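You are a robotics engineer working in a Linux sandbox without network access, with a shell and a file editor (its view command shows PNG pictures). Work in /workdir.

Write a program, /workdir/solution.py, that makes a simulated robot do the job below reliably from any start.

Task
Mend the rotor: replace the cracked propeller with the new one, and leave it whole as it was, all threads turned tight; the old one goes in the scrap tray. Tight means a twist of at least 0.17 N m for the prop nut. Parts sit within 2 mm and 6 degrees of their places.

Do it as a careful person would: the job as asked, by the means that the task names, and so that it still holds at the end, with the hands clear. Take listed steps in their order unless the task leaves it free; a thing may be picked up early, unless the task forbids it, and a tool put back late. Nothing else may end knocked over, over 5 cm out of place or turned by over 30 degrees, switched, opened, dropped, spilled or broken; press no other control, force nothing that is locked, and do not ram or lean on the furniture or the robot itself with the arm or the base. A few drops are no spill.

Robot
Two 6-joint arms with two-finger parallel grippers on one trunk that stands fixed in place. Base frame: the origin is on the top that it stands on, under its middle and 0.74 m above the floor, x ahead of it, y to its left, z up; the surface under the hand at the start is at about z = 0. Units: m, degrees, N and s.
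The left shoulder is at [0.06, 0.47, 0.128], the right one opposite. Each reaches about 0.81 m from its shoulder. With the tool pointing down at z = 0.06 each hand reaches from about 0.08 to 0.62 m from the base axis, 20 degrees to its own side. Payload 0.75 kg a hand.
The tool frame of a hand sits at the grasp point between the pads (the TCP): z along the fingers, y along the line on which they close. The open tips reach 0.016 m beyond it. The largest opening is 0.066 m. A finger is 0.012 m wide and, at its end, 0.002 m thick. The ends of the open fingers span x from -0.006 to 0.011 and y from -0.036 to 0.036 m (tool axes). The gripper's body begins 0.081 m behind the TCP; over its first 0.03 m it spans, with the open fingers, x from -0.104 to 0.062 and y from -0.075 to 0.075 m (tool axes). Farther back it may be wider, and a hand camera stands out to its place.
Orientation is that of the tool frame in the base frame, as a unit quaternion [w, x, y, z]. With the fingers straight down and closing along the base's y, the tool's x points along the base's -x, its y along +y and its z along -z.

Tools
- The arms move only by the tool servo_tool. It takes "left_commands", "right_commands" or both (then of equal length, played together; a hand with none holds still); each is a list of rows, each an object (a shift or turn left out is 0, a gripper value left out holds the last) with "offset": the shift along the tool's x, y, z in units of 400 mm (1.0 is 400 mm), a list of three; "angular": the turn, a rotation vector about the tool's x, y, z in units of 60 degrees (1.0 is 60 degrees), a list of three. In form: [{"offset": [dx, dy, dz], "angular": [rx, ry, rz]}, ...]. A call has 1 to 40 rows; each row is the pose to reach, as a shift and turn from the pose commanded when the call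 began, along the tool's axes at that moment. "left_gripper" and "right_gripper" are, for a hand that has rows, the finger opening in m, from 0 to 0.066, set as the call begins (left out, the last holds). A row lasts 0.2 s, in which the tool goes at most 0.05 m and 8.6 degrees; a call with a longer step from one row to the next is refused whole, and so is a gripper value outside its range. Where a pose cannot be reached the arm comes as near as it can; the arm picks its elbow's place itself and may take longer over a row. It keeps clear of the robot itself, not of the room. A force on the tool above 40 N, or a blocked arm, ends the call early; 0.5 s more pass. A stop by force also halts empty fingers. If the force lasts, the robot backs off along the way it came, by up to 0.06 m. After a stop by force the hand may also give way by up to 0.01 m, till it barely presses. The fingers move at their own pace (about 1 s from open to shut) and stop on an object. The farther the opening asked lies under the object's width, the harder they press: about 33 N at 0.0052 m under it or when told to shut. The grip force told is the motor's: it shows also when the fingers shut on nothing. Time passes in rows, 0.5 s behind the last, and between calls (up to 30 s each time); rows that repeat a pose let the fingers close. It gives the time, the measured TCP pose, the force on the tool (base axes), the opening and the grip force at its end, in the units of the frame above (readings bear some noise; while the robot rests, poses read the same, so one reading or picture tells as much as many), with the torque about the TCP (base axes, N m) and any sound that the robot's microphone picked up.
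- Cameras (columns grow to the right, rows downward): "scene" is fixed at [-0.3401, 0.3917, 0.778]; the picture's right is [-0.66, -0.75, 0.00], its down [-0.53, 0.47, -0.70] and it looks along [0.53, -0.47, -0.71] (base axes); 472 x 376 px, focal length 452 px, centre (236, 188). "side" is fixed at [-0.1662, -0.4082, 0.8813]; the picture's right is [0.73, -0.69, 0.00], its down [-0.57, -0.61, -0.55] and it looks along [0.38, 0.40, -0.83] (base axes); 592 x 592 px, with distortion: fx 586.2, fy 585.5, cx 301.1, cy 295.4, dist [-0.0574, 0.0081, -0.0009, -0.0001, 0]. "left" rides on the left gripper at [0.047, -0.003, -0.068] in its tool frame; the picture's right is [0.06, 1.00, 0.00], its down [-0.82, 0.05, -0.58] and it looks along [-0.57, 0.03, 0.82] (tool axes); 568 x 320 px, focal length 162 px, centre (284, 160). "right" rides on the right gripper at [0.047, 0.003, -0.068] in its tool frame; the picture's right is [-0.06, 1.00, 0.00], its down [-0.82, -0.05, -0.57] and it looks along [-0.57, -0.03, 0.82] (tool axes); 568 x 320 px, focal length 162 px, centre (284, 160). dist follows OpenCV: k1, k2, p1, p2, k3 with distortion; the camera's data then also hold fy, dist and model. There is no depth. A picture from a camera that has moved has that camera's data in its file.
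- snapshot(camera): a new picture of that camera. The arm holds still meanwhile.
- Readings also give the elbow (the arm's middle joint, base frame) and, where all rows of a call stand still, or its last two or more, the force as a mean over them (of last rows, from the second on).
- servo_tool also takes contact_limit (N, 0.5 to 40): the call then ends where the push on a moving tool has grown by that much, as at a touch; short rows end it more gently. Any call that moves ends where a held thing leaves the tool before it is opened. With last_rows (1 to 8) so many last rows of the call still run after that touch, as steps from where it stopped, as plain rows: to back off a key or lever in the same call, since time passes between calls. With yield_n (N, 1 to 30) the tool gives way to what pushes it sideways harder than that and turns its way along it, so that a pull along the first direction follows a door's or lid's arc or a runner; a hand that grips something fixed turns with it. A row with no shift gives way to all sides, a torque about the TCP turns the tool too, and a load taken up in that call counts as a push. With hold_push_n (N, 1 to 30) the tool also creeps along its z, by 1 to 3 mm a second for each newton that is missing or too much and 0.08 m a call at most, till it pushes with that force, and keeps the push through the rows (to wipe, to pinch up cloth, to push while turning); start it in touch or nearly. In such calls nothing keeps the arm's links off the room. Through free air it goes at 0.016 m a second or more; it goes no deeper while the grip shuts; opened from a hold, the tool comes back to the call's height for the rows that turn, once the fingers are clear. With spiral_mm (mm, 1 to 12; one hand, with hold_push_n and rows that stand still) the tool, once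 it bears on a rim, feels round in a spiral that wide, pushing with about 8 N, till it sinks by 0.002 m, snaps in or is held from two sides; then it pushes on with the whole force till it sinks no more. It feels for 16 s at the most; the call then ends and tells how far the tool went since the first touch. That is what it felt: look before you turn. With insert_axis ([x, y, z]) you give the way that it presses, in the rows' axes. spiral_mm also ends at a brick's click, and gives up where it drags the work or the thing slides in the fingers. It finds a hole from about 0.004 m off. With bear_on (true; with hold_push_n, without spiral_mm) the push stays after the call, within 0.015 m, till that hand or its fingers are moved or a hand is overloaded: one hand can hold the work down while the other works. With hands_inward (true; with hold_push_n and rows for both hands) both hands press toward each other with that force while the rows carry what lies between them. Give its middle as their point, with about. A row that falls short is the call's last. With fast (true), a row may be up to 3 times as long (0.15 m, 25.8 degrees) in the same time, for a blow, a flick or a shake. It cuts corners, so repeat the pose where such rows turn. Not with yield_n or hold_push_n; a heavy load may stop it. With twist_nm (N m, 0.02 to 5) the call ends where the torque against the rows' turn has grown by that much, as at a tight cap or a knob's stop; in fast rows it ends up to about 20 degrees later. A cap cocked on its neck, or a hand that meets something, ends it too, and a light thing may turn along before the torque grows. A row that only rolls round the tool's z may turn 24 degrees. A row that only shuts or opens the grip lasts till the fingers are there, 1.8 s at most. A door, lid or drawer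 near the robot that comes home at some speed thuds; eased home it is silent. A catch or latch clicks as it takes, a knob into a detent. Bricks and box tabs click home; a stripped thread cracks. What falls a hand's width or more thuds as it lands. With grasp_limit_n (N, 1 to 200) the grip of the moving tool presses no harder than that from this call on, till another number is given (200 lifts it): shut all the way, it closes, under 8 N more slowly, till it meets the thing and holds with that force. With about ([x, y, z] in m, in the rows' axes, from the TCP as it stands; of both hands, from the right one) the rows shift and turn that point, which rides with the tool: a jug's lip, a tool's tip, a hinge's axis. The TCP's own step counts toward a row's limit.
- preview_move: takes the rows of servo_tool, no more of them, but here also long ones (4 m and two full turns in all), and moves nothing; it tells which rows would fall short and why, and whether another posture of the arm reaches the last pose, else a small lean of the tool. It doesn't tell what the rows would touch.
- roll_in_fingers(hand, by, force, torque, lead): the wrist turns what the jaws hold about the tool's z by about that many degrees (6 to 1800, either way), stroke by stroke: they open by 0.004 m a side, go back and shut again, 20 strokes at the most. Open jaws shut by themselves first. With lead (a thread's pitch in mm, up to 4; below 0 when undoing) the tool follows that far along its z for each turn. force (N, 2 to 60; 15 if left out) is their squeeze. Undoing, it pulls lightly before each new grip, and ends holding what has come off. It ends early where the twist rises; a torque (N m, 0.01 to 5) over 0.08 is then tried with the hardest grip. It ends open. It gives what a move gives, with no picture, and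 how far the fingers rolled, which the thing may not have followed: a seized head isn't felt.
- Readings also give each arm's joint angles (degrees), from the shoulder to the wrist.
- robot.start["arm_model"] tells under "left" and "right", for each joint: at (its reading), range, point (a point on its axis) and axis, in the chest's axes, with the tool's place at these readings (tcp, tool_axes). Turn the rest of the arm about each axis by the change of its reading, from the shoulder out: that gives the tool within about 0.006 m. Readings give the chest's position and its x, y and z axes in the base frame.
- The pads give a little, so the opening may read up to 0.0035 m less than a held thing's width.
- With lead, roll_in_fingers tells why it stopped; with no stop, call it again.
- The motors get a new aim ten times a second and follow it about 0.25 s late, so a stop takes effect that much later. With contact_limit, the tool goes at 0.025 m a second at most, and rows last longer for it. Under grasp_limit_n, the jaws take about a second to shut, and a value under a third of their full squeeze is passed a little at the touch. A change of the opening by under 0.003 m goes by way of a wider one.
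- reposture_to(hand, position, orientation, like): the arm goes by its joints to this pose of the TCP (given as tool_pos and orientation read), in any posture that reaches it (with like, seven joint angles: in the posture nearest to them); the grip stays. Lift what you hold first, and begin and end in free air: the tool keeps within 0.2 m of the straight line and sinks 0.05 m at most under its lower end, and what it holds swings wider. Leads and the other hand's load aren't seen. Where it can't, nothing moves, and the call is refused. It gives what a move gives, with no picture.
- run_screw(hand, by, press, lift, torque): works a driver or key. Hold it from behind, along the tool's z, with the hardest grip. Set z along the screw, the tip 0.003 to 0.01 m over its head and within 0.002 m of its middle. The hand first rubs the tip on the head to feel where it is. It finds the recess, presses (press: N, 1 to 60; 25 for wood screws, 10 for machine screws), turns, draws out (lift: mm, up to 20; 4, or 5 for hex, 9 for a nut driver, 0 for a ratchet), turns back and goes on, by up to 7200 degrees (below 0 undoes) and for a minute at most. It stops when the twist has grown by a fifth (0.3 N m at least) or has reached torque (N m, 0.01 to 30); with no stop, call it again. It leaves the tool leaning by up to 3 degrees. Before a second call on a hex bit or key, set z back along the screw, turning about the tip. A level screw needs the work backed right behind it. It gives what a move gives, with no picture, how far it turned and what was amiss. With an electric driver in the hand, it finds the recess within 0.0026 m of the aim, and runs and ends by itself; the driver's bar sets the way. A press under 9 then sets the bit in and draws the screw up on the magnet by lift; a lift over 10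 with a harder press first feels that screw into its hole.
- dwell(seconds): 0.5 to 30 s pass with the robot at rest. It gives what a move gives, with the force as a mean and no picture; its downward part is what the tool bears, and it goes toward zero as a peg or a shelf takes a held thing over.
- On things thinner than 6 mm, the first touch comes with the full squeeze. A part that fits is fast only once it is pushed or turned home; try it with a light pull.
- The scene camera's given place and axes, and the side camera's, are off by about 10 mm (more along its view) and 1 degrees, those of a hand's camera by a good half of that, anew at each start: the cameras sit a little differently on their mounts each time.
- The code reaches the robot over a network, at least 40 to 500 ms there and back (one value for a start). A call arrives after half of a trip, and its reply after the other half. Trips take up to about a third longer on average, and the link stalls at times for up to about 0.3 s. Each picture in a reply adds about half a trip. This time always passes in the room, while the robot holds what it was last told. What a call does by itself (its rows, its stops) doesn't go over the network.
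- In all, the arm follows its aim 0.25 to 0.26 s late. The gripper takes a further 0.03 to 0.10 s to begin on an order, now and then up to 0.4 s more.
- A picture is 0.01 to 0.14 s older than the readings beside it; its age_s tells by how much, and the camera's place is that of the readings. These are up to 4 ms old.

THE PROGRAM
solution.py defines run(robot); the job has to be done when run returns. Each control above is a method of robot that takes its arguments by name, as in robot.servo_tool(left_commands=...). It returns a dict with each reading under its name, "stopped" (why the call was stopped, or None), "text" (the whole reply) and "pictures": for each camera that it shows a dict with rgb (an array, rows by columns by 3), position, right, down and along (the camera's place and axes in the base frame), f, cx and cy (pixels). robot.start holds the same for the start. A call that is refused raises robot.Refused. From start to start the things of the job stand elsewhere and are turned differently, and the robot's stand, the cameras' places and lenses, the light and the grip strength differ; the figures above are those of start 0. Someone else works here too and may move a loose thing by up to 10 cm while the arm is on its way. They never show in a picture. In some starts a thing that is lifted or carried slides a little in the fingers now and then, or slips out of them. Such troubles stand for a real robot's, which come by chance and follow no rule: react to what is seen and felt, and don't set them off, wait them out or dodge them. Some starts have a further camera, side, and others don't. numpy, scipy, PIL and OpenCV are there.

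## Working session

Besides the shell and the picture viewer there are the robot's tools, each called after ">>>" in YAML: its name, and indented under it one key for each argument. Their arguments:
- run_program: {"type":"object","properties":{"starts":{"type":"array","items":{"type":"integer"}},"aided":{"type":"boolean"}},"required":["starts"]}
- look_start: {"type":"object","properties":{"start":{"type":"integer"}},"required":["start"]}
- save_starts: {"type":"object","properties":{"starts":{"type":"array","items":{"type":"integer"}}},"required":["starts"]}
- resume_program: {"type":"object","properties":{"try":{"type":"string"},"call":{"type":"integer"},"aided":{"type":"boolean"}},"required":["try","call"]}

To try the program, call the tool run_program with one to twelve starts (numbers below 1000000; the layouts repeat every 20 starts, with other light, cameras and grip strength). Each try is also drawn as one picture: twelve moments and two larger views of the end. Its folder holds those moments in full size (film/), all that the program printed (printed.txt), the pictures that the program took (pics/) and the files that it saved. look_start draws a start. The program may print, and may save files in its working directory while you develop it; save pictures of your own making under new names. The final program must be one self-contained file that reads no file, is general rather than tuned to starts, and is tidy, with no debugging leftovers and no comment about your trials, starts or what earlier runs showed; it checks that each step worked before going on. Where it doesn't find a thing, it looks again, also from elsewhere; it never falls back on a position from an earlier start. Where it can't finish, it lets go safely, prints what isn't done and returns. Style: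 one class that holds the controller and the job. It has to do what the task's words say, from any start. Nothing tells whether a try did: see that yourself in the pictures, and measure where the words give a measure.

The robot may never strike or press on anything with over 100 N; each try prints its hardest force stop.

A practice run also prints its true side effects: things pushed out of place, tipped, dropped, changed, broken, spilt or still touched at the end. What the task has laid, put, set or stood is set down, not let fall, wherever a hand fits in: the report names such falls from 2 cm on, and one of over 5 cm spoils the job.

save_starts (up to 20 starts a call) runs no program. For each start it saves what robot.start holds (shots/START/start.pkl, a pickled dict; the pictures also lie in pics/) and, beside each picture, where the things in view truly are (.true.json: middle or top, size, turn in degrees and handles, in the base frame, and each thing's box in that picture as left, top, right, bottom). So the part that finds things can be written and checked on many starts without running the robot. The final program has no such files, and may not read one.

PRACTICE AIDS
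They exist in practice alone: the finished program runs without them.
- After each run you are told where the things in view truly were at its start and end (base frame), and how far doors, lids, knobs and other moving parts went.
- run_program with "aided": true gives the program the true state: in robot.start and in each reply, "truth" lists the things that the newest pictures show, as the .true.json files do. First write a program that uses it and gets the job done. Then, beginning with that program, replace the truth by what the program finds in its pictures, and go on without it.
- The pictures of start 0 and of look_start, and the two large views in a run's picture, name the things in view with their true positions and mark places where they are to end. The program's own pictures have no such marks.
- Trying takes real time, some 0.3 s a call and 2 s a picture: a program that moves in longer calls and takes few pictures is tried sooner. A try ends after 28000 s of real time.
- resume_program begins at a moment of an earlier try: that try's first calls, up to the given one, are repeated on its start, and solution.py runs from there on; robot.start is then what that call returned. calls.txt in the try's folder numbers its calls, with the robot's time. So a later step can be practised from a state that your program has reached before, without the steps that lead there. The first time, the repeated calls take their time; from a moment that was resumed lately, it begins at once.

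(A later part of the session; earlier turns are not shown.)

```bash
cd /workdir; sed -n '/^class RotorRepair/,$p' runs/013_start39/solution.py
```

```text
class RotorRepair:
    def __init__(self, robot):
        self.robot = robot
        self.state = dict(robot.start)
        self.aim = {h: self.tool(h) for h in HANDS}
        self.shoulder = {h: 1000 * (np.array(self.state['chest position']) + self.state['arm_model'][h]['point'][1])
                         for h in HANDS}
        self.mount = {h: inverse(self.tool(h)) @ self.camera_pose(self.state['pictures'][h]) for h in HANDS}
        self.stand = {}

    # ------------------------------------------------------------------ readings and motion

    def tool(self, hand):
        w, x, y, z = self.state[hand + '_orientation']
        return pose(*1000 * np.array(self.state[hand + '_tool_pos']),
                    *Rotation.from_quat([x, y, z, w]).as_rotvec(degrees=True))

    def opening(self, hand):
        return 1000 * self.state[hand + '_opening']

    def azimuth(self, hand, point):
        """The yaw at which the wrist is in the middle of its range."""
        return heading(point[:2] - self.shoulder[hand][:2])

    def send(self, hand, steps, opening=None, **options):
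        """Play steps (shift and rotation vector from the present aim); tell whether they ran to their end."""
        options[hand + '_commands'] = [{'offset': (s[:3] / 400).tolist(), 'angular': (s[3:] / 60).tolist()}
                                       for s in steps]
        if opening is not None:
            options[hand + '_gripper'] = float(np.clip(opening, 0, OPEN)) / 1000
        self.state.update(self.robot.servo_tool(**options))
        if self.state['stopped']:
            self.aim = {h: self.tool(h) if h == hand else self.aim[h] for h in HANDS}
            return False
        self.aim[hand] = self.aim[hand] @ pose(*steps[-1])
        return True

    def split(self, hand, place):
        """Position, lean and yaw of a tool pose, with the yaw inside the wrist's range."""
        axis = np.cross((0, 0, -1), place[:3, 2])
        lean = axis * np.degrees(np.arccos(np.clip(-place[2, 2], -1, 1))) / max(np.linalg.norm(axis), 1e-9)
        middle = self.azimuth(hand, place[:3, 3])
        yaw = heading(-(pose(0, 0, 0, *-lean) @ place)[:3, 0])
        return np.r_[place[:3, 3], lean, middle + wrap(yaw - middle)]

    def move(self, hand, target, opening=None, step=30.0, **options):
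        """Aim at a pose along a straight line."""
        first, last = self.split(hand, self.aim[hand]), self.split(hand, target)
        change = last - first
        turn = np.linalg.norm(change[3:6]) + abs(change[6])
        count = int(np.ceil(max(np.linalg.norm(change[:3]) / step, turn / 8, 1e-6)))
        path = [pose(*p[:6]) @ down(0, 0, 0, p[6]) for p in np.linspace(first, last, count + 1)[1:]]
        for i in range(0, count, 20):
            back = inverse(self.aim[hand])
            if not self.send(hand, [vector(back @ p) for p in path[i:i + 20]], opening, **options):
                return False
        return True

    def miss(self, hand, target):
        """How far the tool is from a pose: shift and rotation vector in the base frame."""
        now = self.tool(hand)
        return np.r_[now[:3, 3] - target[:3, 3], vector(now @ inverse(target))[3:]]

    def eased(self, hand, target, limit=1.2):
        """The target, pitched a little about its TCP so that the shoulder, which sticks most, can stay put."""
        wrist, goal = (transform(p, (0, 0, -WRIST)) for p in (self.tool(hand), target))
        forearm = wrist - 1000 * np.array(self.state[hand + '_elbow'])
        axis = pose(rz=self.azimuth(hand, target[:3, 3]))[:3, 1]
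        lever = forearm @ np.cross(axis, goal - target[:3, 3])
        pitch = np.degrees(forearm @ (wrist - goal) * lever / (lever ** 2 + 1e8))
        out = pose(0, 0, 0, *axis * np.clip(pitch, -limit, limit)) @ target
        out[:3, 3] = target[:3, 3]
        return out

    def settle(self, hand, target, across=0.6, along=1.2, angle=1.0, tries=16):
        """Correct the aim until the soft arm really reads the pose."""
        trace = []
        for _ in range(tries):
            miss = self.miss(hand, self.eased(hand, target))
            trace.append('%.1f/%.1f/%.1f' % (np.hypot(*miss[:2]), miss[2], np.linalg.norm(miss[3:])))
            if np.hypot(*miss[:2]) < across and abs(miss[2]) < along and np.linalg.norm(miss[3:]) < angle:
                self.note('settle', hand, *trace)
                return True
            aim = pose(0, 0, 0, *-0.7 * miss[3:]) @ self.aim[hand]
            aim[:3, 3] = self.aim[hand][:3, 3] - 0.7 * miss[:3]
            self.move(hand, aim, step=20)
        self.note('UNSETTLED', hand, *trace)
        return False

    def press(self, hand, force, seconds, **options):
        """Creep along the fingers until the tool pushes with a force."""
        return self.send(hand, [np.zeros(6)] * int(seconds * 5), hold_push_n=force, **options)

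    def grip(self, hand, opening, **options):
        return self.send(hand, [np.zeros(6)], opening, **options)

    def roll(self, hand, angle, advance=0.0, rate=20.0, **options):
        """Turn about the tool's axis while advancing along it."""
        count = int(np.ceil(abs(angle) / rate))
        steps = np.linspace(0, 1, count + 1)[1:, None] * (0, 0, advance, 0, 0, angle)
        return self.send(hand, steps, **options)

    # ------------------------------------------------------------------ seeing

    @staticmethod
    def camera_pose(picture):
        axes = np.c_[picture['right'], picture['down'], picture['along']]
        return pose(*1000 * np.array(picture['position']), *Rotation.from_matrix(axes).as_rotvec(degrees=True))

    def look(self, hand):
        """A new picture from a hand, with its camera's pose and a mask of its fingers."""
        picture = self.robot.snapshot(camera=hand)['pictures'][hand]
        view = SimpleNamespace(image=picture['rgb'].astype(np.float32), focal=picture['f'],
                               centre=np.array([picture['cx'], picture['cy']]) - 0.5, tool=self.tool(hand))
        view.camera = view.tool @ self.mount[hand]
        view.clear = np.zeros(view.image.shape[:2], np.uint8)
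        view.mask = outline(view, view.tool, fingers(FINGER, self.opening(hand)), view.clear).mask
        return view

    def calibrate(self, hand):
        """Find where the camera really sits on the hand from the outline of the fingers."""
        nominal, found = self.mount[hand], []
        for opening in (OPEN, 40.0, 54.0, 28.0):
            self.grip(hand, opening)
            view = self.look(hand)
            shape = fingers(FINGER_TIP, opening, DARK, 0)
            start = search(view, view.tool, shape, view.clear, dict(x=(14, 1), y=(14, 1), z=(27, 1.5)), nominal, 2)
            result = fit(view, start, shape, view.clear, (4, 4, 8, 0.4, 0.4, 0.4), nominal, view.tool)
            shift = vector(inverse(result.place @ nominal) @ view.camera)
            self.note('cal', hand, shift, result.score)
            for other in found:
                if result.score > 0.45 and np.linalg.norm(shift[:3] - other[:3]) < 1.5:
                    self.mount[hand] = nominal @ pose(*(shift + other) / 2)
                    return True
            if result.score > 0.45:
                found.append(shift)
        return False


import pickle
from PIL import Image
np.set_printoptions(precision=2, suppress=True, linewidth=220)
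LOG = open('log.txt', 'w')
class Spy:
    def __init__(s, robot):
        s.r = robot; s.start = robot.start; s.Refused = robot.Refused; s.truth = {}; s.n = 0; s.take(robot.start); s.calls = 0
    def take(s, o):
        for t in o.get('truth') or []:
            if 'centre' in t: s.truth[t['name']] = t
    def __getattr__(s, k):
        def call(**a):
            o = getattr(s.r, k)(**a); s.take(o); s.calls += 1
            if o.get('stopped'): print('   [%d] STOP' % s.calls, o['stopped'], file=LOG, flush=True)
            for l in (o.get('text') or '').split('\n'):
                if any(w in l.lower() for w in ('sound', 'reach', 'heard')): print('   [%d] TEXT' % s.calls, l[:200], file=LOG, flush=True)
            return o
        return call
def note(self, *a):
    print('[%d %.0fs]' % (self.robot.calls, self.state['t']), *[('%.2f' % x if isinstance(x, float) else x) for x in a], file=LOG, flush=True)
RotorRepair.note = note
_look = RotorRepair.look
def look(self, hand):
    v = _look(self, hand); self.robot.n += 1; v.name = 'v%03d' % self.robot.n
    Image.fromarray(v.image.astype(np.uint8)).save(v.name + '.png')
    pickle.dump(dict(focal=v.focal, centre=v.centre, tool=v.tool, camera=v.camera, hand=hand, opening=self.opening(hand), truth=dict(self.robot.truth), stand=dict(self.stand), calls=self.robot.calls), open(v.name + '.pkl', 'wb'))
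    return v
RotorRepair.look = look
def truth(self, name): return 1000 * np.array(self.robot.truth[name]['centre'])
RotorRepair.truth = truth
def tr(self): return [(k[:9], t['centre'], t['yaw'], t['tilt']) for k, t in self.robot.truth.items() if 'prop' in k]
RotorRepair.tr = tr
def ft(self, h): return 'F', np.array(self.state[h + '_wrist_force']), 'T', np.array(self.state[h + '_torque']), 'w', self.opening(h), 'j6', self.state[h + '_joint angles'][6]
RotorRepair.ft = ft

def run(robot):
    j = RotorRepair(Spy(robot)); n = j.truth('prop nut') if 'prop nut' in j.robot.truth else None
    for h, s in (('left', 1), ('right', -1)):
        j.move(h, down(230, s * 330, 300, -90 * s)); j.calibrate(h); j.grip(h, OPEN); j.note(j.look(h).name, 'survey', h)
    n = j.truth('prop nut')
    h = 'left'; az = j.azimuth(h, n)
    j.move(h, down(n[0] + 15, n[1] + 90, 270, az)); j.note(j.look(h).name, 'stand', h); j.move(h, down(230, 330, 300, -90))
    h = 'right'
    p = j.truth('new propeller'); yaw = j.robot.truth['new propeller']['yaw']; az = j.azimuth(h, p); yaw = az + wrap(yaw - az, 180)
    j.move(h, down(p[0], p[1], 300, az + wrap(yaw + 90 - az, 180)))
    for z, dy in ((170, 90), (100, 90), (100, 0), (62, 0)):
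        j.move(h, down(p[0], p[1], z, az + wrap(yaw + dy - az, 180)), OPEN); j.note(j.look(h).name, 'prop', z, dy)
    j.move(h, pose(z=150) @ j.aim[h])
```

```bash
cd /workdir; cat dev/a8.py; cat dev/tools.py; cat dev/a6.py; cat dev/e3.py
```

```text
from a6 import *
import time
FULL=moved(NUT,pose(z=134))+moved(WASHER[1:],pose(z=125),False)+moved(propeller(WARM)[3:],pose(z=112))+STAND
ROUND=moved(NUT[1:],pose(z=134))+STAND[1:4]
def stand(v,c,span):
    pv=pose(z=140); out=[]
    for p in search(v,c,ROUND,v.mask,dict(x=(span,3),y=(span,3)),blur=2,count=4):
        for yaw in (0,90):
            q=search(v,p@pose(rz=yaw),FULL,v.mask,dict(rx=(6,2),ry=(6,2),rz=(12,4)),pv,3)[0]
            out.append(fit(v,q,FULL,v.mask,(20,20,10,4,4,10),pv))
    return sorted(out,key=lambda r:-r.score)
PROP=propeller(WOOD)
def prop(v,c,span):
    pv=pose(z=13); out=[]
    for p in search(v,c,[PROP[0],PROP[5]],v.mask,dict(x=(span,2),y=(span,2)),blur=1.5,count=8):
        qs=[search(v,p@pose(rz=yaw),PROP,v.mask,dict(rz=(15,2),x=(2,2),y=(2,2)),pv,2)[0] for yaw in range(0,180,30)]
        out.append(max((fit(v,q,PROP,v.mask,(10,10,8,4,4,10),pv,reaches=(3,2)) for q in qs),key=lambda r:r.score))
    return sorted(out,key=lambda r:-r.score)
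def tray(v,c,span):
    out=[fit(v,search(v,c@pose(rz=yaw),TRAY,v.mask,dict(x=(span,8),y=(span,8),rz=(12,6)),blur=5)[0],TRAY,v.mask,(30,30,6,3,3,10),reaches=(8,6,4,3,2)) for yaw in range(0,180,30)]
    return sorted(out,key=lambda r:-r.score)
def rep(v,name,out,t0):
    t=v.truth[name]; c=np.array(t['centre'][:2])*1000; b=out[0]; far=[r.score for r in out if np.linalg.norm(r.place[:2,3]-b.place[:2,3])>30]
    return '%s e%3.0f y%3.0f s%.2f/%.2f %.1fs'%(name[:5],np.linalg.norm(transform(b.place,(0,0,t['centre'][2]*1000))[:2]-c),wrap(heading(b.place[:3,0])-t['yaw']-90,180),b.score,max(far+[0]),time.time()-t0)
if __name__=='__main__':
  for L,R in zip(views('survey left'),views('survey right')):
    o=[L.name[-7:-5]]; L.truth=R.truth={**L.truth,**R.truth}
    t=time.time(); o.append(rep(L,'prop nut',stand(L,pose(220,0),200),t))
    t=time.time(); o.append(rep(R,'prop nut',stand(R,pose(220,0),200),t))
    t=time.time(); o.append(rep(R,'new propeller',prop(R,pose(200,-270),260),t))
    t=time.time(); o.append(rep(L,'scrap tray',tray(L,pose(250,260),200),t))
    print(' | '.join(o))
import sys,pickle,glob,json; sys.path.insert(0,'/workdir/dev')
from head import *
from PIL import Image
np.set_printoptions(precision=2,suppress=True,linewidth=220)
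def load(f):
    f=f[:-4] if f.endswith(('.png','.pkl')) else f
    v=SimpleNamespace(**pickle.load(open(f+'.pkl','rb'))); v.image=np.array(Image.open(f+'.png').convert('RGB')).astype(np.float32); v.name=f
    v.clear=np.zeros(v.image.shape[:2],np.uint8); v.mask=outline(v,v.tool,fingers(FINGER,v.opening),v.clear).mask
    return v
def draw(v,items,scale=3,crop=None,label=None):
    im=cv2.resize(np.clip(v.image,0,255).astype(np.uint8),None,fx=scale,fy=scale,interpolation=cv2.INTER_CUBIC)
    for place,B,mask in items:
        e=outline(v,place,B,mask,2)
        if not len(e.points): continue
        uv=project(v,transform(inverse(v.camera)@place,e.points)); off,q=find_edges(v,uv,e,2)
        for p,g in zip(uv,q*(abs(off)<0.9)): cv2.circle(im,tuple(np.rint((p+0.5)*scale-0.5).astype(int).tolist()),1,(0,255,0) if g>0.3 else (255,0,255),-1)
    if crop: im=im[int(crop[1]*scale):int(crop[3]*scale),int(crop[0]*scale):int(crop[2]*scale)].copy()
    cv2.putText(im,label or v.name[-14:],(3,12),0,0.45,(255,255,0),1)
    return im
def sheet(ims,cols,out='/workdir/pics/m.png'):
    h=max(i.shape[0] for i in ims); w=max(i.shape[1] for i in ims)
    S=np.zeros((h*((len(ims)+cols-1)//cols),w*cols,3),np.uint8)
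    for k,i in enumerate(ims): S[k//cols*h:k//cols*h+i.shape[0],k%cols*w:k%cols*w+i.shape[1]]=i
    cv2.imwrite(out,S[...,::-1])
def sd(v,place,corners,uv):
    p=project(v,transform(inverse(v.camera)@place,corners)); h=p[cv2.convexHull(p.astype(np.float32),returnPoints=False)[:,0]]
    d=np.roll(h,-1,0)-h; n=d[:,::-1]*(1,-1)/np.linalg.norm(d,axis=1)[:,None]
    return ((uv[:,None]-h[None])*n[None]).sum(2).max(1)
def dims(sets,D0,sig=3,free=(5,5,5,2,2,2),pv=pose(z=130),reaches=(5,4,3,2,2,2)):
    """sets: list of [view, place, bodiesfn]"""
    D=dict(D0); keys=list(D); P0=[s[1] for s in sets]; sg=np.array([sig.get(k,3) if isinstance(sig,dict) else sig for k in keys],float)
    for reach in reaches:
        H=np.diag(sg**-2); g=-np.array([D[k]-D0[k] for k in keys])/sg**2; sc=[]
        for s,p0 in zip(sets,P0):
            v,place,fn=s[:3]; fr=s[3] if len(s)>3 else free; B=fn(D); r=fit(v,place,B,v.mask,fr,pv,p0,(reach,reach)); s[1]=place=r.place; sc.append(r.score)
            e=outline(v,place,B,v.mask); uv=project(v,transform(inverse(v.camera)@place,e.points)); off,q=find_edges(v,uv,e,reach); uv=uv+off[:,None]*e.normals
            def res(B,place):
                out=np.zeros(len(uv))
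                for k in np.unique(e.owners): m=e.owners==k; out[m]=sd(v,place,B[int(k)].corners,uv[m])
                return out
            r0=res(B,place); w=q*e.weights/(1+(r0/max(0.4,reach*0.3))**2)**2/0.36
            Jd=np.array([(r0-res(fn({**D,k:D[k]+0.02}),place))/0.02 for k in keys]).T
            Jp=np.array([(r0-res(B,place@pv@pose(*np.eye(6)[k]*0.02)@inverse(pv)))/0.02 for k in range(6)]).T
            A=Jd.T@(Jp*w[:,None]); Hi=np.linalg.inv(Jp.T@(Jp*w[:,None])+np.diag(np.array(fr,float)**-2))
            H+=Jd.T@(Jd*w[:,None])-A@Hi@A.T; g+=Jd.T@(w*r0)-A@Hi@(Jp.T@(w*r0))
        for k,d in zip(keys,np.linalg.solve(H,g)): D[k]+=d
    print(np.round(sc,2)); print(' '.join('%s=%.2f(%.2f)'%(k,D[k],e) for k,e in zip(keys,np.sqrt(np.diag(np.linalg.inv(H))))))
    return D
from tools import *
import re
ST=(19,62,104,128,138)
D0=dict(hb=4.2,pr=1.8,px=10.9,ty=138)
for r,w in zip(ST,(7.5,13.5,11.2,7,3)): D0.update({'a%d'%r:w,'z%d'%r:0})
CUE=(1.5,0.7,-1.4)
def blade(D): return np.array([[k*D['a%d'%r],r if r<138 else D['ty'],6.5-k*D['z%d'%r]] for r in ST for k in (1,-1)])
def holes(D): return [body(cylinder(D['hb'],13),DARK,0,2)]+[body(cylinder(D['pr'],13)+(s*D['px'],0,0),DARK,0,2) for s in (-1,1)]
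def prop(D): return holes(D)+[body(box((-8,8),(s*12,s*19),(2,11)),None,1) for s in (-1,1)]+[body(cylinder(16.5,0,13),CUE,2)]+[body(blade(D)*(s,s,1),CUE,0) for s in (-1,1)]
def views(pat):
    for d in sorted(glob.glob('/workdir/runs/01[23]_start*')):
        for l in open(d+'/log.txt'):
            if re.search(pat,l): yield load(d+'/'+l.split()[2])
if __name__=='__main__':
    sets=[]; B=prop(D0)
    for v in views('prop (100|62)'):
        t=v.truth['new propeller']; c=np.array(t['centre'])*1000
        if t['tilt']>5 or 'start33' in v.name: continue
        P=pose(c[0],c[1],c[2]-6.5,rz=t['yaw']-90)
        P=search(v,P,B[:6],v.mask,dict(x=(24,1),y=(24,1),z=(12,4)),blur=1.5)[0]
        P=search(v,P,B,v.mask,dict(rz=(8,1),rx=(8,2),z=(6,3)),pose(z=13))[0]
        r=fit(v,P,B,v.mask,(10,10,10,4,4,4),pose(z=13)); sets.append([v,r.place,prop])
    D=dims(sets,D0,{k:(1.5 if k[0]=='z' else 3) for k in D0},(10,10,10,3,3,3),pose(z=13),(5,4,3,3,2,2,2))
    pickle.dump((D,[(v.name,p) for v,p,f in sets]),open('prop.pkl','wb'))
    print(np.round(blade(D),1).tolist())
    sheet([draw(v,[(p,prop(D),v.mask)],1.5,(104,0,464,240)) for v,p,f in sets[3:27:2]],3)

def run(robot):
    j = RotorRepair(Spy(robot)); h = 'left'
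    n = j.truth('prop nut')
    j.move('right', down(250, -360, 300, 0))
    j.move(h, down(330, 420, 160, 0) @ pose(ry=15)); j.calibrate(h)
    az = j.azimuth(h, n)
    j.move(h, down(250, 300, 250, 0), OPEN)
    j.move(h, down(n[0], n[1], 205, az))
    full = moved(NUT, pose(z=NUT_SEAT)) + [body(cylinder(15.3, 112, 134))] + moved(BLADES, pose(z=HUB_SEAT)) + STAND
    S = pose(n[0], n[1], 0); pv = pose(z=150)
    v = j.look(h)
    S = search(v, S, full[:2], v.mask, dict(x=(24, 1.5), y=(24, 1.5), z=(12, 6)))
    S = search(v, S, full, v.mask, dict(rx=(9, .75), ry=(9, .75), rz=(6, 3)), pv)
    r = fit(v, S, full, v.mask, (30, 30, 30, 6, 6, 6), pv); S = r.place; j.note('stand', vector(S @ pv), r.score)
    T = S @ down(0, 0, 175, az); j.move(h, pose(z=6) @ T); j.settle(h, T, 1, 2)
    v = j.look(h); r = fit(v, S, full, v.mask, (5, 5, 5, 2, 2, 2), pv); S = r.place; j.note('stand', vector(S @ pv), r.score)
    j.stand[h] = S
    j.roll(h, 160)
    rel = lambda: vector(inverse(S) @ j.tool(h) @ pose(ry=180) @ pose(rz=-heading(-j.tool(h)[:3, 0])))[:5]
    for k in range(10):
        T = S @ down(0, 0, 153 + k * 1.11, az - 160)
        if k == 0: j.move(h, pose(z=7) @ T, 44)
        j.settle(h, T, 1, 1.6)
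        j.grip(h, 0); j.roll(h, -320, -1.11); j.note('  turned', rel(), *j.ft(h))
        z0 = j.tool(h)[2, 3]; a = j.aim[h].copy()
        if k >= 6:
            j.move(h, pose(z=18) @ a, step=8); j.note('  pulled', rel(), *j.ft(h))
            if j.tool(h)[2, 3] - z0 > 5: break
            j.move(h, pose(z=-3) @ a, step=10)
        j.grip(h, 44); j.roll(h, 320)
    def tour(z, yaws=(0, 60, 120, -60, -120), off=(0, 0)):
        for y in yaws:
            j.move(h, S @ down(0, 0, z + 8, az + y) @ pose(*off)); j.note(j.look(h).name, 'tour', z, y)
    def park(x, y, z, yaw):
        j.move(h, pose(z=45) @ j.aim[h]); j.move(h, down(x, y, 220, yaw)); j.note(j.look(h).name)
        j.move(h, down(x, y, z + 30, yaw)); j.settle(h, down(x, y, z + 22, yaw), 3, 5, 2); j.note(j.look(h).name, j.tool(h)[:3, 3])
        j.press(h, 3, 3); j.note('pressed', j.tool(h)[:3, 3], j.robot.r and j.state['text'])
        j.grip(h, 50); j.note('opened', j.tool(h)[:3, 3], *j.ft(h)); j.note(j.look(h).name, j.tr())
        j.aim[h] = j.tool(h); j.send(h, [np.array([0, 0, -25., 0, 0, 0]), np.array([0, 0, -50., 0, 0, 0])]); j.note('lifted', j.tool(h)[:3, 3], j.aim[h][:3, 3]); j.note(j.look(h).name, j.tr())
        j.move(h, down(x, y, 220, yaw), OPEN)
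    park(330, 450, 20, 0)
    j.move(h, S @ down(0, 0, 210, az)); tour(165, (0, 90, -90))
    T = S @ down(0, 0, 143.5, az) @ pose(x=-3); j.move(h, pose(z=7) @ T, 44); j.settle(h, T); j.note(j.look(h).name)
    j.grip(h, 0); j.note('washer', rel(), *j.ft(h)); j.note(j.look(h).name)
    j.move(h, pose(z=45) @ j.aim[h], step=10); j.note(j.look(h).name, j.tr())
    park(400, 420, 19, 0)
    j.move(h, S @ down(0, 0, 210, az)); tour(160, (0, 90, -90))
    T = S @ down(0, 0, 130, -90) @ pose(x=-2); j.move(h, pose(z=30) @ T, 48); j.move(h, pose(z=7) @ T); j.settle(h, T); j.note(j.look(h).name)
    j.grip(h, 0); j.note('hub', rel(), *j.ft(h)); j.note(j.look(h).name)
    j.move(h, pose(z=60) @ j.aim[h], step=10); j.note(j.look(h).name, j.tr(), *j.ft(h))
    t = j.truth('scrap tray'); park(t[0], t[1], 22, 0)
    j.move(h, S @ down(0, 0, 210, az)); tour(165); tour(140, (0, 90, -90), (15, 0))
    j.move(h, S @ down(0, 0, 210, az)); j.move(h, down(250, 360, 300, 0))
    h = 'right'; j.move(h, down(330, -420, 160, 0) @ pose(ry=15)); j.calibrate(h)
    p = j.truth('new propeller'); yaw = j.robot.truth['new propeller']['yaw']; az = j.azimuth(h, p); yaw = az + wrap(yaw - az, 180)
    for z, dy in ((250, 0), (150, 0), (90, 0), (55, 0), (55, 90), (90, 90), (150, 90)):
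        j.move(h, down(p[0], p[1], z, az + wrap(yaw + dy - az, 180)), OPEN); j.note(j.look(h).name, z, dy)
```

View /workdir/start0/pics/000_scene.png

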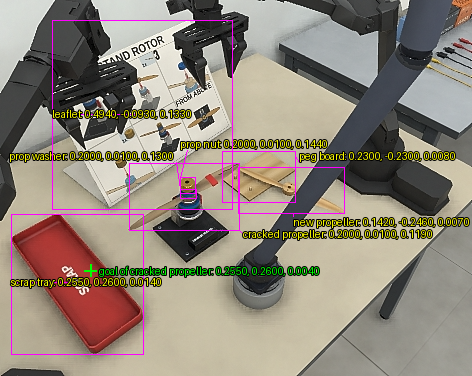

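View /workdir/start0/pics/000_side.png

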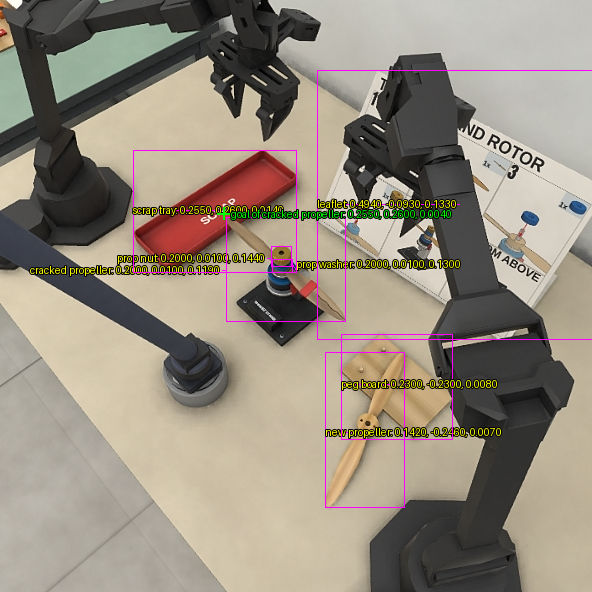

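```bash
cd /workdir; ls runs; cat start0/pics/*true* 2>/dev/null | head -80; ls shots | head; cat shots/0/pics/*scene*true.json | head -150; ls runs/011*; cat runs/011*/log.txt | head -80
```

```text
002_start0
003_start0
004_start0
005_start11
005_start14
006_start0
007_start0
008_start0
008_start1
008_start15
008_start16
008_start3
008_start6
008_start8
008_start9
009_start0
010_start0
011_start0
012_start20
012_start21
012_start22
012_start23
012_start24
012_start25
012_start26
012_start27
012_start28
012_start29
012_start30
012_start31
013_start32
013_start33
013_start34
013_start35
013_start36
013_start37
013_start38
013_start39
0
1
10
11
12
13
14
15
16
17
{"time_s": 0.0, "things": [{"name": "new propeller", "centre": [0.142, -0.246, 0.007], "size": [0.28, 0.033, 0.013], "yaw": -161.0, "tilt": 3, "foot_top_z": [-0.005, 0.02], "box": [238, 167, 344, 213]}, {"name": "prop washer", "centre": [0.2, 0.01, 0.13], "size": [0.031, 0.031, 0.009], "yaw": -90.0, "tilt": 0, "foot_top_z": [0.125, 0.134], "box": [180, 189, 196, 198]}, {"name": "prop nut", "centre": [0.2, 0.01, 0.144], "size": [0.029, 0.029, 0.019], "yaw": -90.0, "tilt": 0, "foot_top_z": [0.134, 0.153], "box": [180, 177, 195, 193]}, {"name": "cracked propeller", "centre": [0.2, 0.01, 0.119], "size": [0.28, 0.033, 0.013], "yaw": -90.0, "tilt": 0, "foot_top_z": [0.112, 0.125], "box": [129, 163, 239, 230]}, {"name": "scrap tray", "top": [0.255, 0.26, 0.004], "size": [0.104, 0.324], "yaw": -90.0}, {"name": "leaflet", "centre": [0.494, -0.093, 0.133], "size": [0.42, 0.193, 0.265], "yaw": -84.0, "tilt": 0, "foot_top_z": [0.0, 0.265], "box": [52, 20, 232, 209]}, {"name": "scrap tray", "centre": [0.255, 0.26, 0.014], "size": [0.11, 0.33, 0.028], "yaw": -90.0, "tilt": 0, "foot_top_z": [0.0, 0.028], "box": [11, 214, 143, 354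]}, {"name": "peg board", "centre": [0.23, -0.23, 0.008], "size": [0.16, 0.1, 0.015], "yaw": -90.0, "tilt": 0, "foot_top_z": [0.0, 0.015], "box": [222, 151, 295, 202]}]}calls.txt
film
film.png
log.txt
pics
printed.txt
solution.py
v001.pkl
v001.png
v002.pkl
v002.png
v003.pkl
v003.png
v004.pkl
v004.png
v005.pkl
v005.png
v006.pkl
v006.png
v007.pkl
v007.png
v008.pkl
v008.png
v009.pkl
v009.png
v010.pkl
v010.png
v011.pkl
v011.png
v012.pkl
v012.png
v013.pkl
v013.png
v014.pkl
v014.png
v015.pkl
v015.png
v016.pkl
v016.png
v017.pkl
v017.png
v018.pkl
v018.png
v019.pkl
v019.png
v020.pkl
v020.png
v021.pkl
v021.png
v022.pkl
v022.png
v023.pkl
v023.png
v024.pkl
v024.png
v025.pkl
v025.png
v026.pkl
v026.png
v027.pkl
v027.png
v028.pkl
v028.png
v029.pkl
v029.png
v030.pkl
v030.png
v031.pkl
v031.png
v032.pkl
v032.png
v033.pkl
v033.png
v034.pkl
v034.png
v035.pkl
v035.png
v036.pkl
v036.png
v037.pkl
v037.png
v038.pkl
v038.png
v039.pkl
v039.png
v040.pkl
v040.png
v041.pkl
v041.png
v042.pkl
v042.png
v043.pkl
v043.png
v044.pkl
v044.png
v045.pkl
v045.png
[4 7s] cal left [-5.57  1.3   9.92 -0.27  0.37 -0.02] 0.62
[6 9s] cal left [-5.57  1.48  9.78 -0.17  0.38 -0.03] 0.62
[9 15s] stand [195.96   4.51 149.6   -1.56   0.18   0.36] 0.91
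[12 18s] settle left 3.7/9.1/0.6 1.8/2.3/0.3 0.6/1.7/0.3
[13 18s] stand [196.32   4.13 150.27  -1.64   0.13   0.27] 0.96
[17 24s] settle left 1.7/13.3/0.3 0.9/3.4/0.3 0.9/0.7/0.2
[19 29s]   turned [  0.17  -0.11 152.73  -0.39  -0.15] F [ 1.1 -5.   7.8] T [ 0.29 -0.07 -0.06] w 27.00 j6 160.00
[26 39s] settle left 0.9/-1.7/0.7 0.8/-1.9/0.2 0.8/-2.0/0.2 1.2/-1.9/0.3 1.1/-1.1/0.3 0.4/-0.6/0.2
[28 44s]   turned [ -0.03   0.44 154.54  -0.06   0.  ] F [-3.5 12.2 -1.2] T [-0.17 -0.06 -0.01] w 27.80 j6 159.80
[34 53s] settle left 1.6/1.1/0.9 1.6/1.1/0.6 1.2/0.9/0.5 1.0/0.6/0.4 0.5/-1.6/0.2
[36 58s]   turned [  0.18   2.24 154.6    0.52   0.22] F [-0.9  2.8  0.7] T [-0.23 -0.11 -0.05] w 27.20 j6 159.90
[41 66s] settle left 2.2/-1.6/0.8 1.3/-1.5/0.4 1.1/-1.3/0.3 0.5/-0.7/0.1
[43 71s]   turned [  0.06   0.37 156.84   0.19   0.08] F [-1.8  7.4 -0.7] T [ 0.05  0.23 -0.05] w 27.00 j6 159.60
[47 79s] settle left 2.0/1.0/0.6 2.0/1.0/0.5 1.0/1.1/0.3
[49 84s]   turned [  0.06   0.11 159.14   0.36   0.24] F [-0.3  3.   2.4] T [ 0.    0.17 -0.04] w 27.70 j6 159.50
[51 89s] settle left 0.2/0.1/0.6
[53 94s]   turned [  0.16  -0.21 159.63   0.11   0.17] F [ 1.4 -1.7  1.1] T [ 0.04  0.19 -0.04] w 27.40 j6 159.20
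[55 99s] settle left 0.6/-1.3/0.2
[57 104s]   turned [ -0.14   0.6  159.35   0.6    0.15] F [-0.6  1.4  0.5] T [ 0.   -0.05 -0.04] w 27.50 j6 159.30
[58 106s]   pulled [ -0.37   1.13 172.47   0.85   0.38] F [-1.   6.9 -4.3] T [-0.18 -0.1   0.02] w 27.50 j6 160.00
[61 111s] v005
[63 114s] settle left 2.9/11.2/1.1 1.1/3.2/0.6
[64 114s] v006 [330.1 448.9  45.2]
[65 118s] pressed [330.7 448.7  28.6] t: 118.1
left_tool_pos: [0.3307, 0.4487, 0.0286]
left_orientation: [0.008, -0.001, 1.0, -0.005]
left_wrist_force: [1.1, 0.0, 3.9]
left_mean force: [1.06, -0.23, 3.94]
left_torque: [-0.02, 0.22, 0.0]
left_opening: 0.0275
left_gripper_force: 32.7
left_joint angles: [4.1, -2.5, 0.0, 134.8, 0.7, 46.8, 3.7]
left_elbow: [0.1074, 0.4658, 0.4306]
right_tool_pos: [0.2515, -0.3605, 0.3027]
right_orientation: [0.001, 0.001, 1.0, 0.003]
right_wrist_force: [-0.2, 0.3, 0.0]
right_mean force: [0.34, 0.22, -0.05]
right_torque: [0.0, 0.01, 0.0]
right_opening: 0.0657
right_gripper_force: 0.0
right_joint angles: [29.4, -24.5, 0.0, 99.7, 0.4, 104.6, 29.5]
right_elbow: [-0.0018, -0.5052, 0.4259]
left joints allow a turn about the tool's z of: [180.0, -170.0]
chest position: [-0.0001, 0.0001, 0.1281]
chest axes: [[1.0, 0.0, 0.0], [0.0, 1.0, 0.0], [0.0, 0.0, 1.0]]
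[66 120s] opened [330.6 448.8  28.5] F [ 0.1 -0.4  0.7] T [0.01 0.07 0.03] w 50.50 j6 3.70
[67 120s] v007 [('new prope', [0.142, -0.246, 0.007], -161.0, 3), ('prop wash', [0.2, 0.01, 0.13], -90.0, 0), ('prop nut', [0.33, 0.453, 0.01], -109.0, 0), ('cracked p', [0.2, 0.01, 0.119], -90.0, 0)]
[68 122s] lifted [323.4 449.6  65.4] [329.8  449.2   78.49]
[69 122s] v008 [('new prope', [0.142, -0.246, 0.007], -161.0, 3), ('prop wash', [0.2, 0.01, 0.13], -90.0, 0), ('prop nut', [0.33, 0.453, 0.01], -109.0, 0), ('cracked p', [0.2, 0.01, 0.119], -90.0, 0)]
[73 129s] v009 tour 165 0
[75 132s] v010 tour 165 90
[78 139s] v011 tour 165 -90
[82 145s] settle left 2.8/2.6/0.8 0.8/0.5/0.2 0.7/0.0/0.3 0.1/-0.6/0.2
[83 145s] v012
[84 147s] washer [  0.98  -3.11 142.14   0.06   0.04] F [-2.5  5.5  1.2] T [ 0.   -0.02  0.01] w 30.10 j6 0.80
[85 147s] v013
[87 149s] v014 [('new prope', [0.142, -0.246, 0.007], -161.0, 3), ('prop wash', [0.199, 0.011, 0.171], -90.0, 1), ('prop nut', [0.33, 0.453, 0.01], -109.0, 0), ('cracked p', [0.2, 0.01, 0.119], -90.0, 0)]
[90 155s] v015
[92 158s] settle left 1.2/8.4/1.3 0.2/1.5/0.3
[93 158s] v016 [400.2 420.1  42.5]
[94 162s] pressed [399.5 420.2  24.2] t: 162.2
left_tool_pos: [0.3995, 0.4202, 0.0242]
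left_orientation: [0.008, 0.001, 1.0, -0.001]
left_wrist_force: [2.3, -1.5, 2.8]
left_mean force: [1.53, -0.56, 3.49]
left_torque: [0.08, 0.2, -0.01]
left_opening: 0.0301
left_gripper_force: 33.4
left_joint angles: [8.3, 9.5, 0.0, 119.9, 0.0, 49.8, 8.1]
left_elbow: [0.1706, 0.4537, 0.4138]
right_tool_pos: [0.2513, -0.3606, 0.3028]
right_orientation: [0.001, 0.001, 1.0, 0.004]
right_wrist_force: [-1.1, -0.7, 1.3]
right_mean force: [-0.07, 0.02, -0.01]
right_torque: [-0.01, -0.01, 0.0]
right_opening: 0.0657
right_gripper_force: 0.1
right_joint angles: [29.4, -24.6, 0.0, 99.7, 0.4, 104.6, 29.5]
right_elbow: [-0.0006, -0.5035, 0.4285]
left joints allow a turn about the tool's z of: [180.0, -160.0]
```

```bash
cd /workdir; cat dev/mont.py; cat dev/dbg.py | head -5; cat runs/012_start20/log.txt; sed -n 80,200p runs/011*/log.txt | grep -v '^left_\|^right_\|^chest' | cut -c1-260 | head -60; python3 dev/mont.py 3 1 runs/011_start0/v009.png runs/011_start0/v012.png runs/011_start0/v014.png runs/011_start0/v016.png runs/011_start0/v020.png runs/011_start0/v023.png runs/011_start0/v005.png runs/011_start0/v006.png runs/011_start0/v008.png
```

```text
import sys
from PIL import Image, ImageDraw
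def mont(files,out,cols=2,scale=1.5,crop=None,label=True):
    ims=[Image.open(f).convert('RGB') for f in files]
    if crop: ims=[im.crop(crop) for im in ims]
    ims=[im.resize((int(im.width*scale),int(im.height*scale)),Image.BICUBIC) for im in ims]
    w=max(i.width for i in ims); h=max(i.height for i in ims)
    W=Image.new('RGB',(w*cols,h*((len(ims)+cols-1)//cols)))
    for k,im in enumerate(ims):
        if label: ImageDraw.Draw(im).text((3,3),files[k].split('/')[-1][:-4],fill=(0,255,0))
        W.paste(im,((k%cols)*w,(k//cols)*h))
    W.save(out)
if __name__=='__main__':
    a=sys.argv[1:]; cols=int(a[0]); sc=float(a[1]); crop=None; a=a[2:]
    if ',' in a[0]: crop=tuple(int(v) for v in a[0].split(',')); a=a[1:]
    mont(a,'/workdir/pics/m.png',cols,sc,crop)


import pickle
from PIL import Image
np.set_printoptions(precision=2, suppress=True, linewidth=220)
[3 4s] cal left [ -0.83  -7.12 -16.66  -0.02   0.39  -0.02] 0.63
[5 6s] cal left [ -0.64  -7.03 -16.76   0.02   0.27   0.01] 0.58
[7 9s] v003 survey left
[10 14s] cal right [-3.54 -2.03 -3.2  -0.02  0.06 -0.25] 0.59
[12 16s] cal right [-3.42 -2.1  -2.99 -0.05 -0.03 -0.12] 0.62
[14 19s] v006 survey right
[16 22s] v007 stand left
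[20 28s] v008 prop 170 90
[22 30s] v009 prop 100 90
[24 34s] v010 prop 100 0
[26 36s] v011 prop 62 0
left joints allow a turn about the tool's z of: [180.0, -160.0]
[95 163s] opened [399.1 420.5  23.3] F [-0.5  0.8  3.2] T [-0.02  0.   -0.01] w 50.00 j6 8.10
[96 163s] v017 [('new prope', [0.142, -0.246, 0.007], -161.0, 3), ('prop wash', [0.392, 0.424, 0.005], -19.0, 0), ('prop nut', [0.33, 0.453, 0.01], -109.0, 0), ('cracked p', [0.2, 0.01, 0.119], -90.0, 0)]
[97 165s] lifted [392.3 421.3  56.9] [398.4 420.6  73.3]
[98 165s] v018 [('new prope', [0.142, -0.246, 0.007], -161.0, 3), ('prop wash', [0.392, 0.424, 0.005], -19.0, 0), ('prop nut', [0.33, 0.453, 0.01], -109.0, 0), ('cracked p', [0.2, 0.01, 0.119], -90.0, 0)]
[102 172s] v019 tour 160 0
[104 176s] v020 tour 160 90
[107 182s] v021 tour 160 -90
[110 187s] settle left 1.1/5.6/0.4 0.3/0.2/0.1
[111 187s] v022
[112 189s] hub [  0.32  -1.57 126.88   0.34   0.03] F [-0.3 -2.   5.1] T [ 0.19  0.02 -0.02] w 33.50 j6 -16.30
[113 189s] v023
   [114] STOP stopped in row 6 (left hand): the force on the tool passed its limit at 48 N (the readings are from after the stop); the commanded pose is now the measured one
[115 191s] v024 [('new prope', [0.142, -0.246, 0.007], -161.0, 3), ('prop wash', [0.392, 0.424, 0.005], -19.0, 0), ('prop nut', [0.33, 0.453, 0.01], -109.0, 0), ('cracked p', [0.2, 0.01, 0.119], -90.0, 0)] F [ 2.7 -8.8  9. ] T [ 0.46  0.57 -0.04] w 33.50 j6 -1
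   [116] STOP stopped in row 2 (left hand): the force on the tool passed its limit at 47 N (the readings are from after the stop); the commanded pose is now the measured one
   [117] STOP stopped in row 4 (left hand): the force on the tool passed its limit at 40 N (the readings are from after the stop); the commanded pose is now the measured one
[118 195s] v025
   [119] STOP stopped in row 3 (left hand): the force on the tool passed its limit at 44 N (the readings are from after the stop); the commanded pose is now the measured one
   [120] STOP stopped in row 4 (left hand): the force on the tool passed its limit at 58 N (the readings are from after the stop); the commanded pose is now the measured one
   [121] STOP stopped in row 3 (left hand): the force on the tool passed its limit at 48 N (the readings are from after the stop); the commanded pose is now the measured one
   [122] STOP stopped in row 3 (left hand): the force on the tool passed its limit at 49 N (the readings are from after the stop); the commanded pose is now the measured one
   [123] STOP stopped in row 3 (left hand): the force on the tool passed its limit at 47 N (the readings are from after the stop); the commanded pose is now the measured one
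   [124] STOP stopped in row 3 (left hand): the force on the tool passed its limit at 49 N (the readings are from after the stop); the commanded pose is now the measured one
   [125] STOP stopped in row 3 (left hand): the force on the tool passed its limit at 49 N (the readings are from after the stop); the commanded pose is now the measured one
   [126] STOP stopped in row 3 (left hand): the force on the tool passed its limit at 54 N (the readings are from after the stop); the commanded pose is now the measured one
   [127] STOP stopped in row 3 (left hand): the force on the tool passed its limit at 59 N (the readings are from after the stop); the commanded pose is now the measured one
   [128] STOP stopped in row 3 (left hand): the force on the tool passed its limit at 52 N (the readings are from after the stop); the commanded pose is now the measured one
   [129] STOP stopped in row 3 (left hand): the force on the tool passed its limit at 58 N (the readings are from after the stop); the commanded pose is now the measured one
   [130] STOP stopped in row 3 (left hand): the force on the tool passed its limit at 45 N (the readings are from after the stop); the commanded pose is now the measured one
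   [131] STOP stopped in row 3 (left hand): the force on the tool passed its limit at 46 N (the readings are from after the stop); the commanded pose is now the measured one
   [132] STOP stopped in row 3 (left hand): the force on the tool passed its limit at 45 N (the readings are from after the stop); the commanded pose is now the measured one
   [133] STOP stopped in row 3 (left hand): the force on the tool passed its limit at 46 N (the readings are from after the stop); the commanded pose is now the measured one
   [134] STOP stopped in row 3 (left hand): the force on the tool passed its limit at 59 N (the readings are from after the stop); the commanded pose is now the measured one
   [135] STOP stopped in row 4 (left hand): the force on the tool passed its limit at 46 N (the readings are from after the stop); the commanded pose is now the measured one
[135 218s] UNSETTLED left 226.1/84.7/71.1 223.6/84.6/67.3 222.9/84.3/66.3 222.2/83.8/65.3 221.2/83.9/64.4 220.8/84.0/63.8 220.4/84.1/64.2 219.6/83.8/63.3 219.1/84.0/63.8 217.6/83.1/61.3 217.9/83.9/63.0 217.7/83.2/63.0 217.5/83.2/63.6 217.5/83.1/63.9 217.4/83.1
[136 218s] v026 [197.5  50.3 127.4]
[137 222s] pressed [197.5  50.  126.8] t: 222.1
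left joints allow a turn about the tool's z of: [180.0, -160.0]
stops so far: 20, the hardest at 59 N
[138 223s] opened [197.5  48.4 125.7] F [-1.6  2.8  1.2] T [ 0.15 -0.04 -0.04] w 50.20 j6 9.00
[139 223s] v027 [('new prope', [0.142, -0.246, 0.007], -161.0, 3), ('prop wash', [0.392, 0.424, 0.005], -19.0, 0), ('prop nut', [0.33, 0.453, 0.01], -109.0, 0), ('cracked p', [0.2, 0.01, 0.119], -89.0, 0)]
[140 225s] lifted [190.6  70.9 153.1] [192.82  69.99 170.56]
[141 225s] v028 [('new prope', [0.142, -0.246, 0.007], -161.0, 3), ('prop wash', [0.392, 0.424, 0.005], -19.0, 0), ('prop nut', [0.33, 0.453, 0.01], -109.0, 0), ('cracked p', [0.2, 0.01, 0.119], -89.0, 0)]
[145 232s] v029 tour 165 0
[147 235s] v030 tour 165 60
[149 238s] v031 tour 165 120
[152 244s] v032 tour 165 -60
[154 247s] v033 tour 165 -120
[156 251s] v034 tour 140 0
[158 255s] v035 tour 140 90
[161 261s] v036 tour 140 -90
[166 271s] cal right [ 1.53 -0.94 -9.64 -0.14 -0.16  0.08] 0.63
[168 274s] cal right [ 1.57 -0.83 -9.7  -0.08 -0.21  0.09] 0.62
[170 278s] v039 250 0
[172 280s] v040 150 0
[174 281s] v041 90 0
[176 283s] v042 55 0
[178 286s] v043 55 90
[180 288s] v044 90 90
[182 289s] v045 150 90
```

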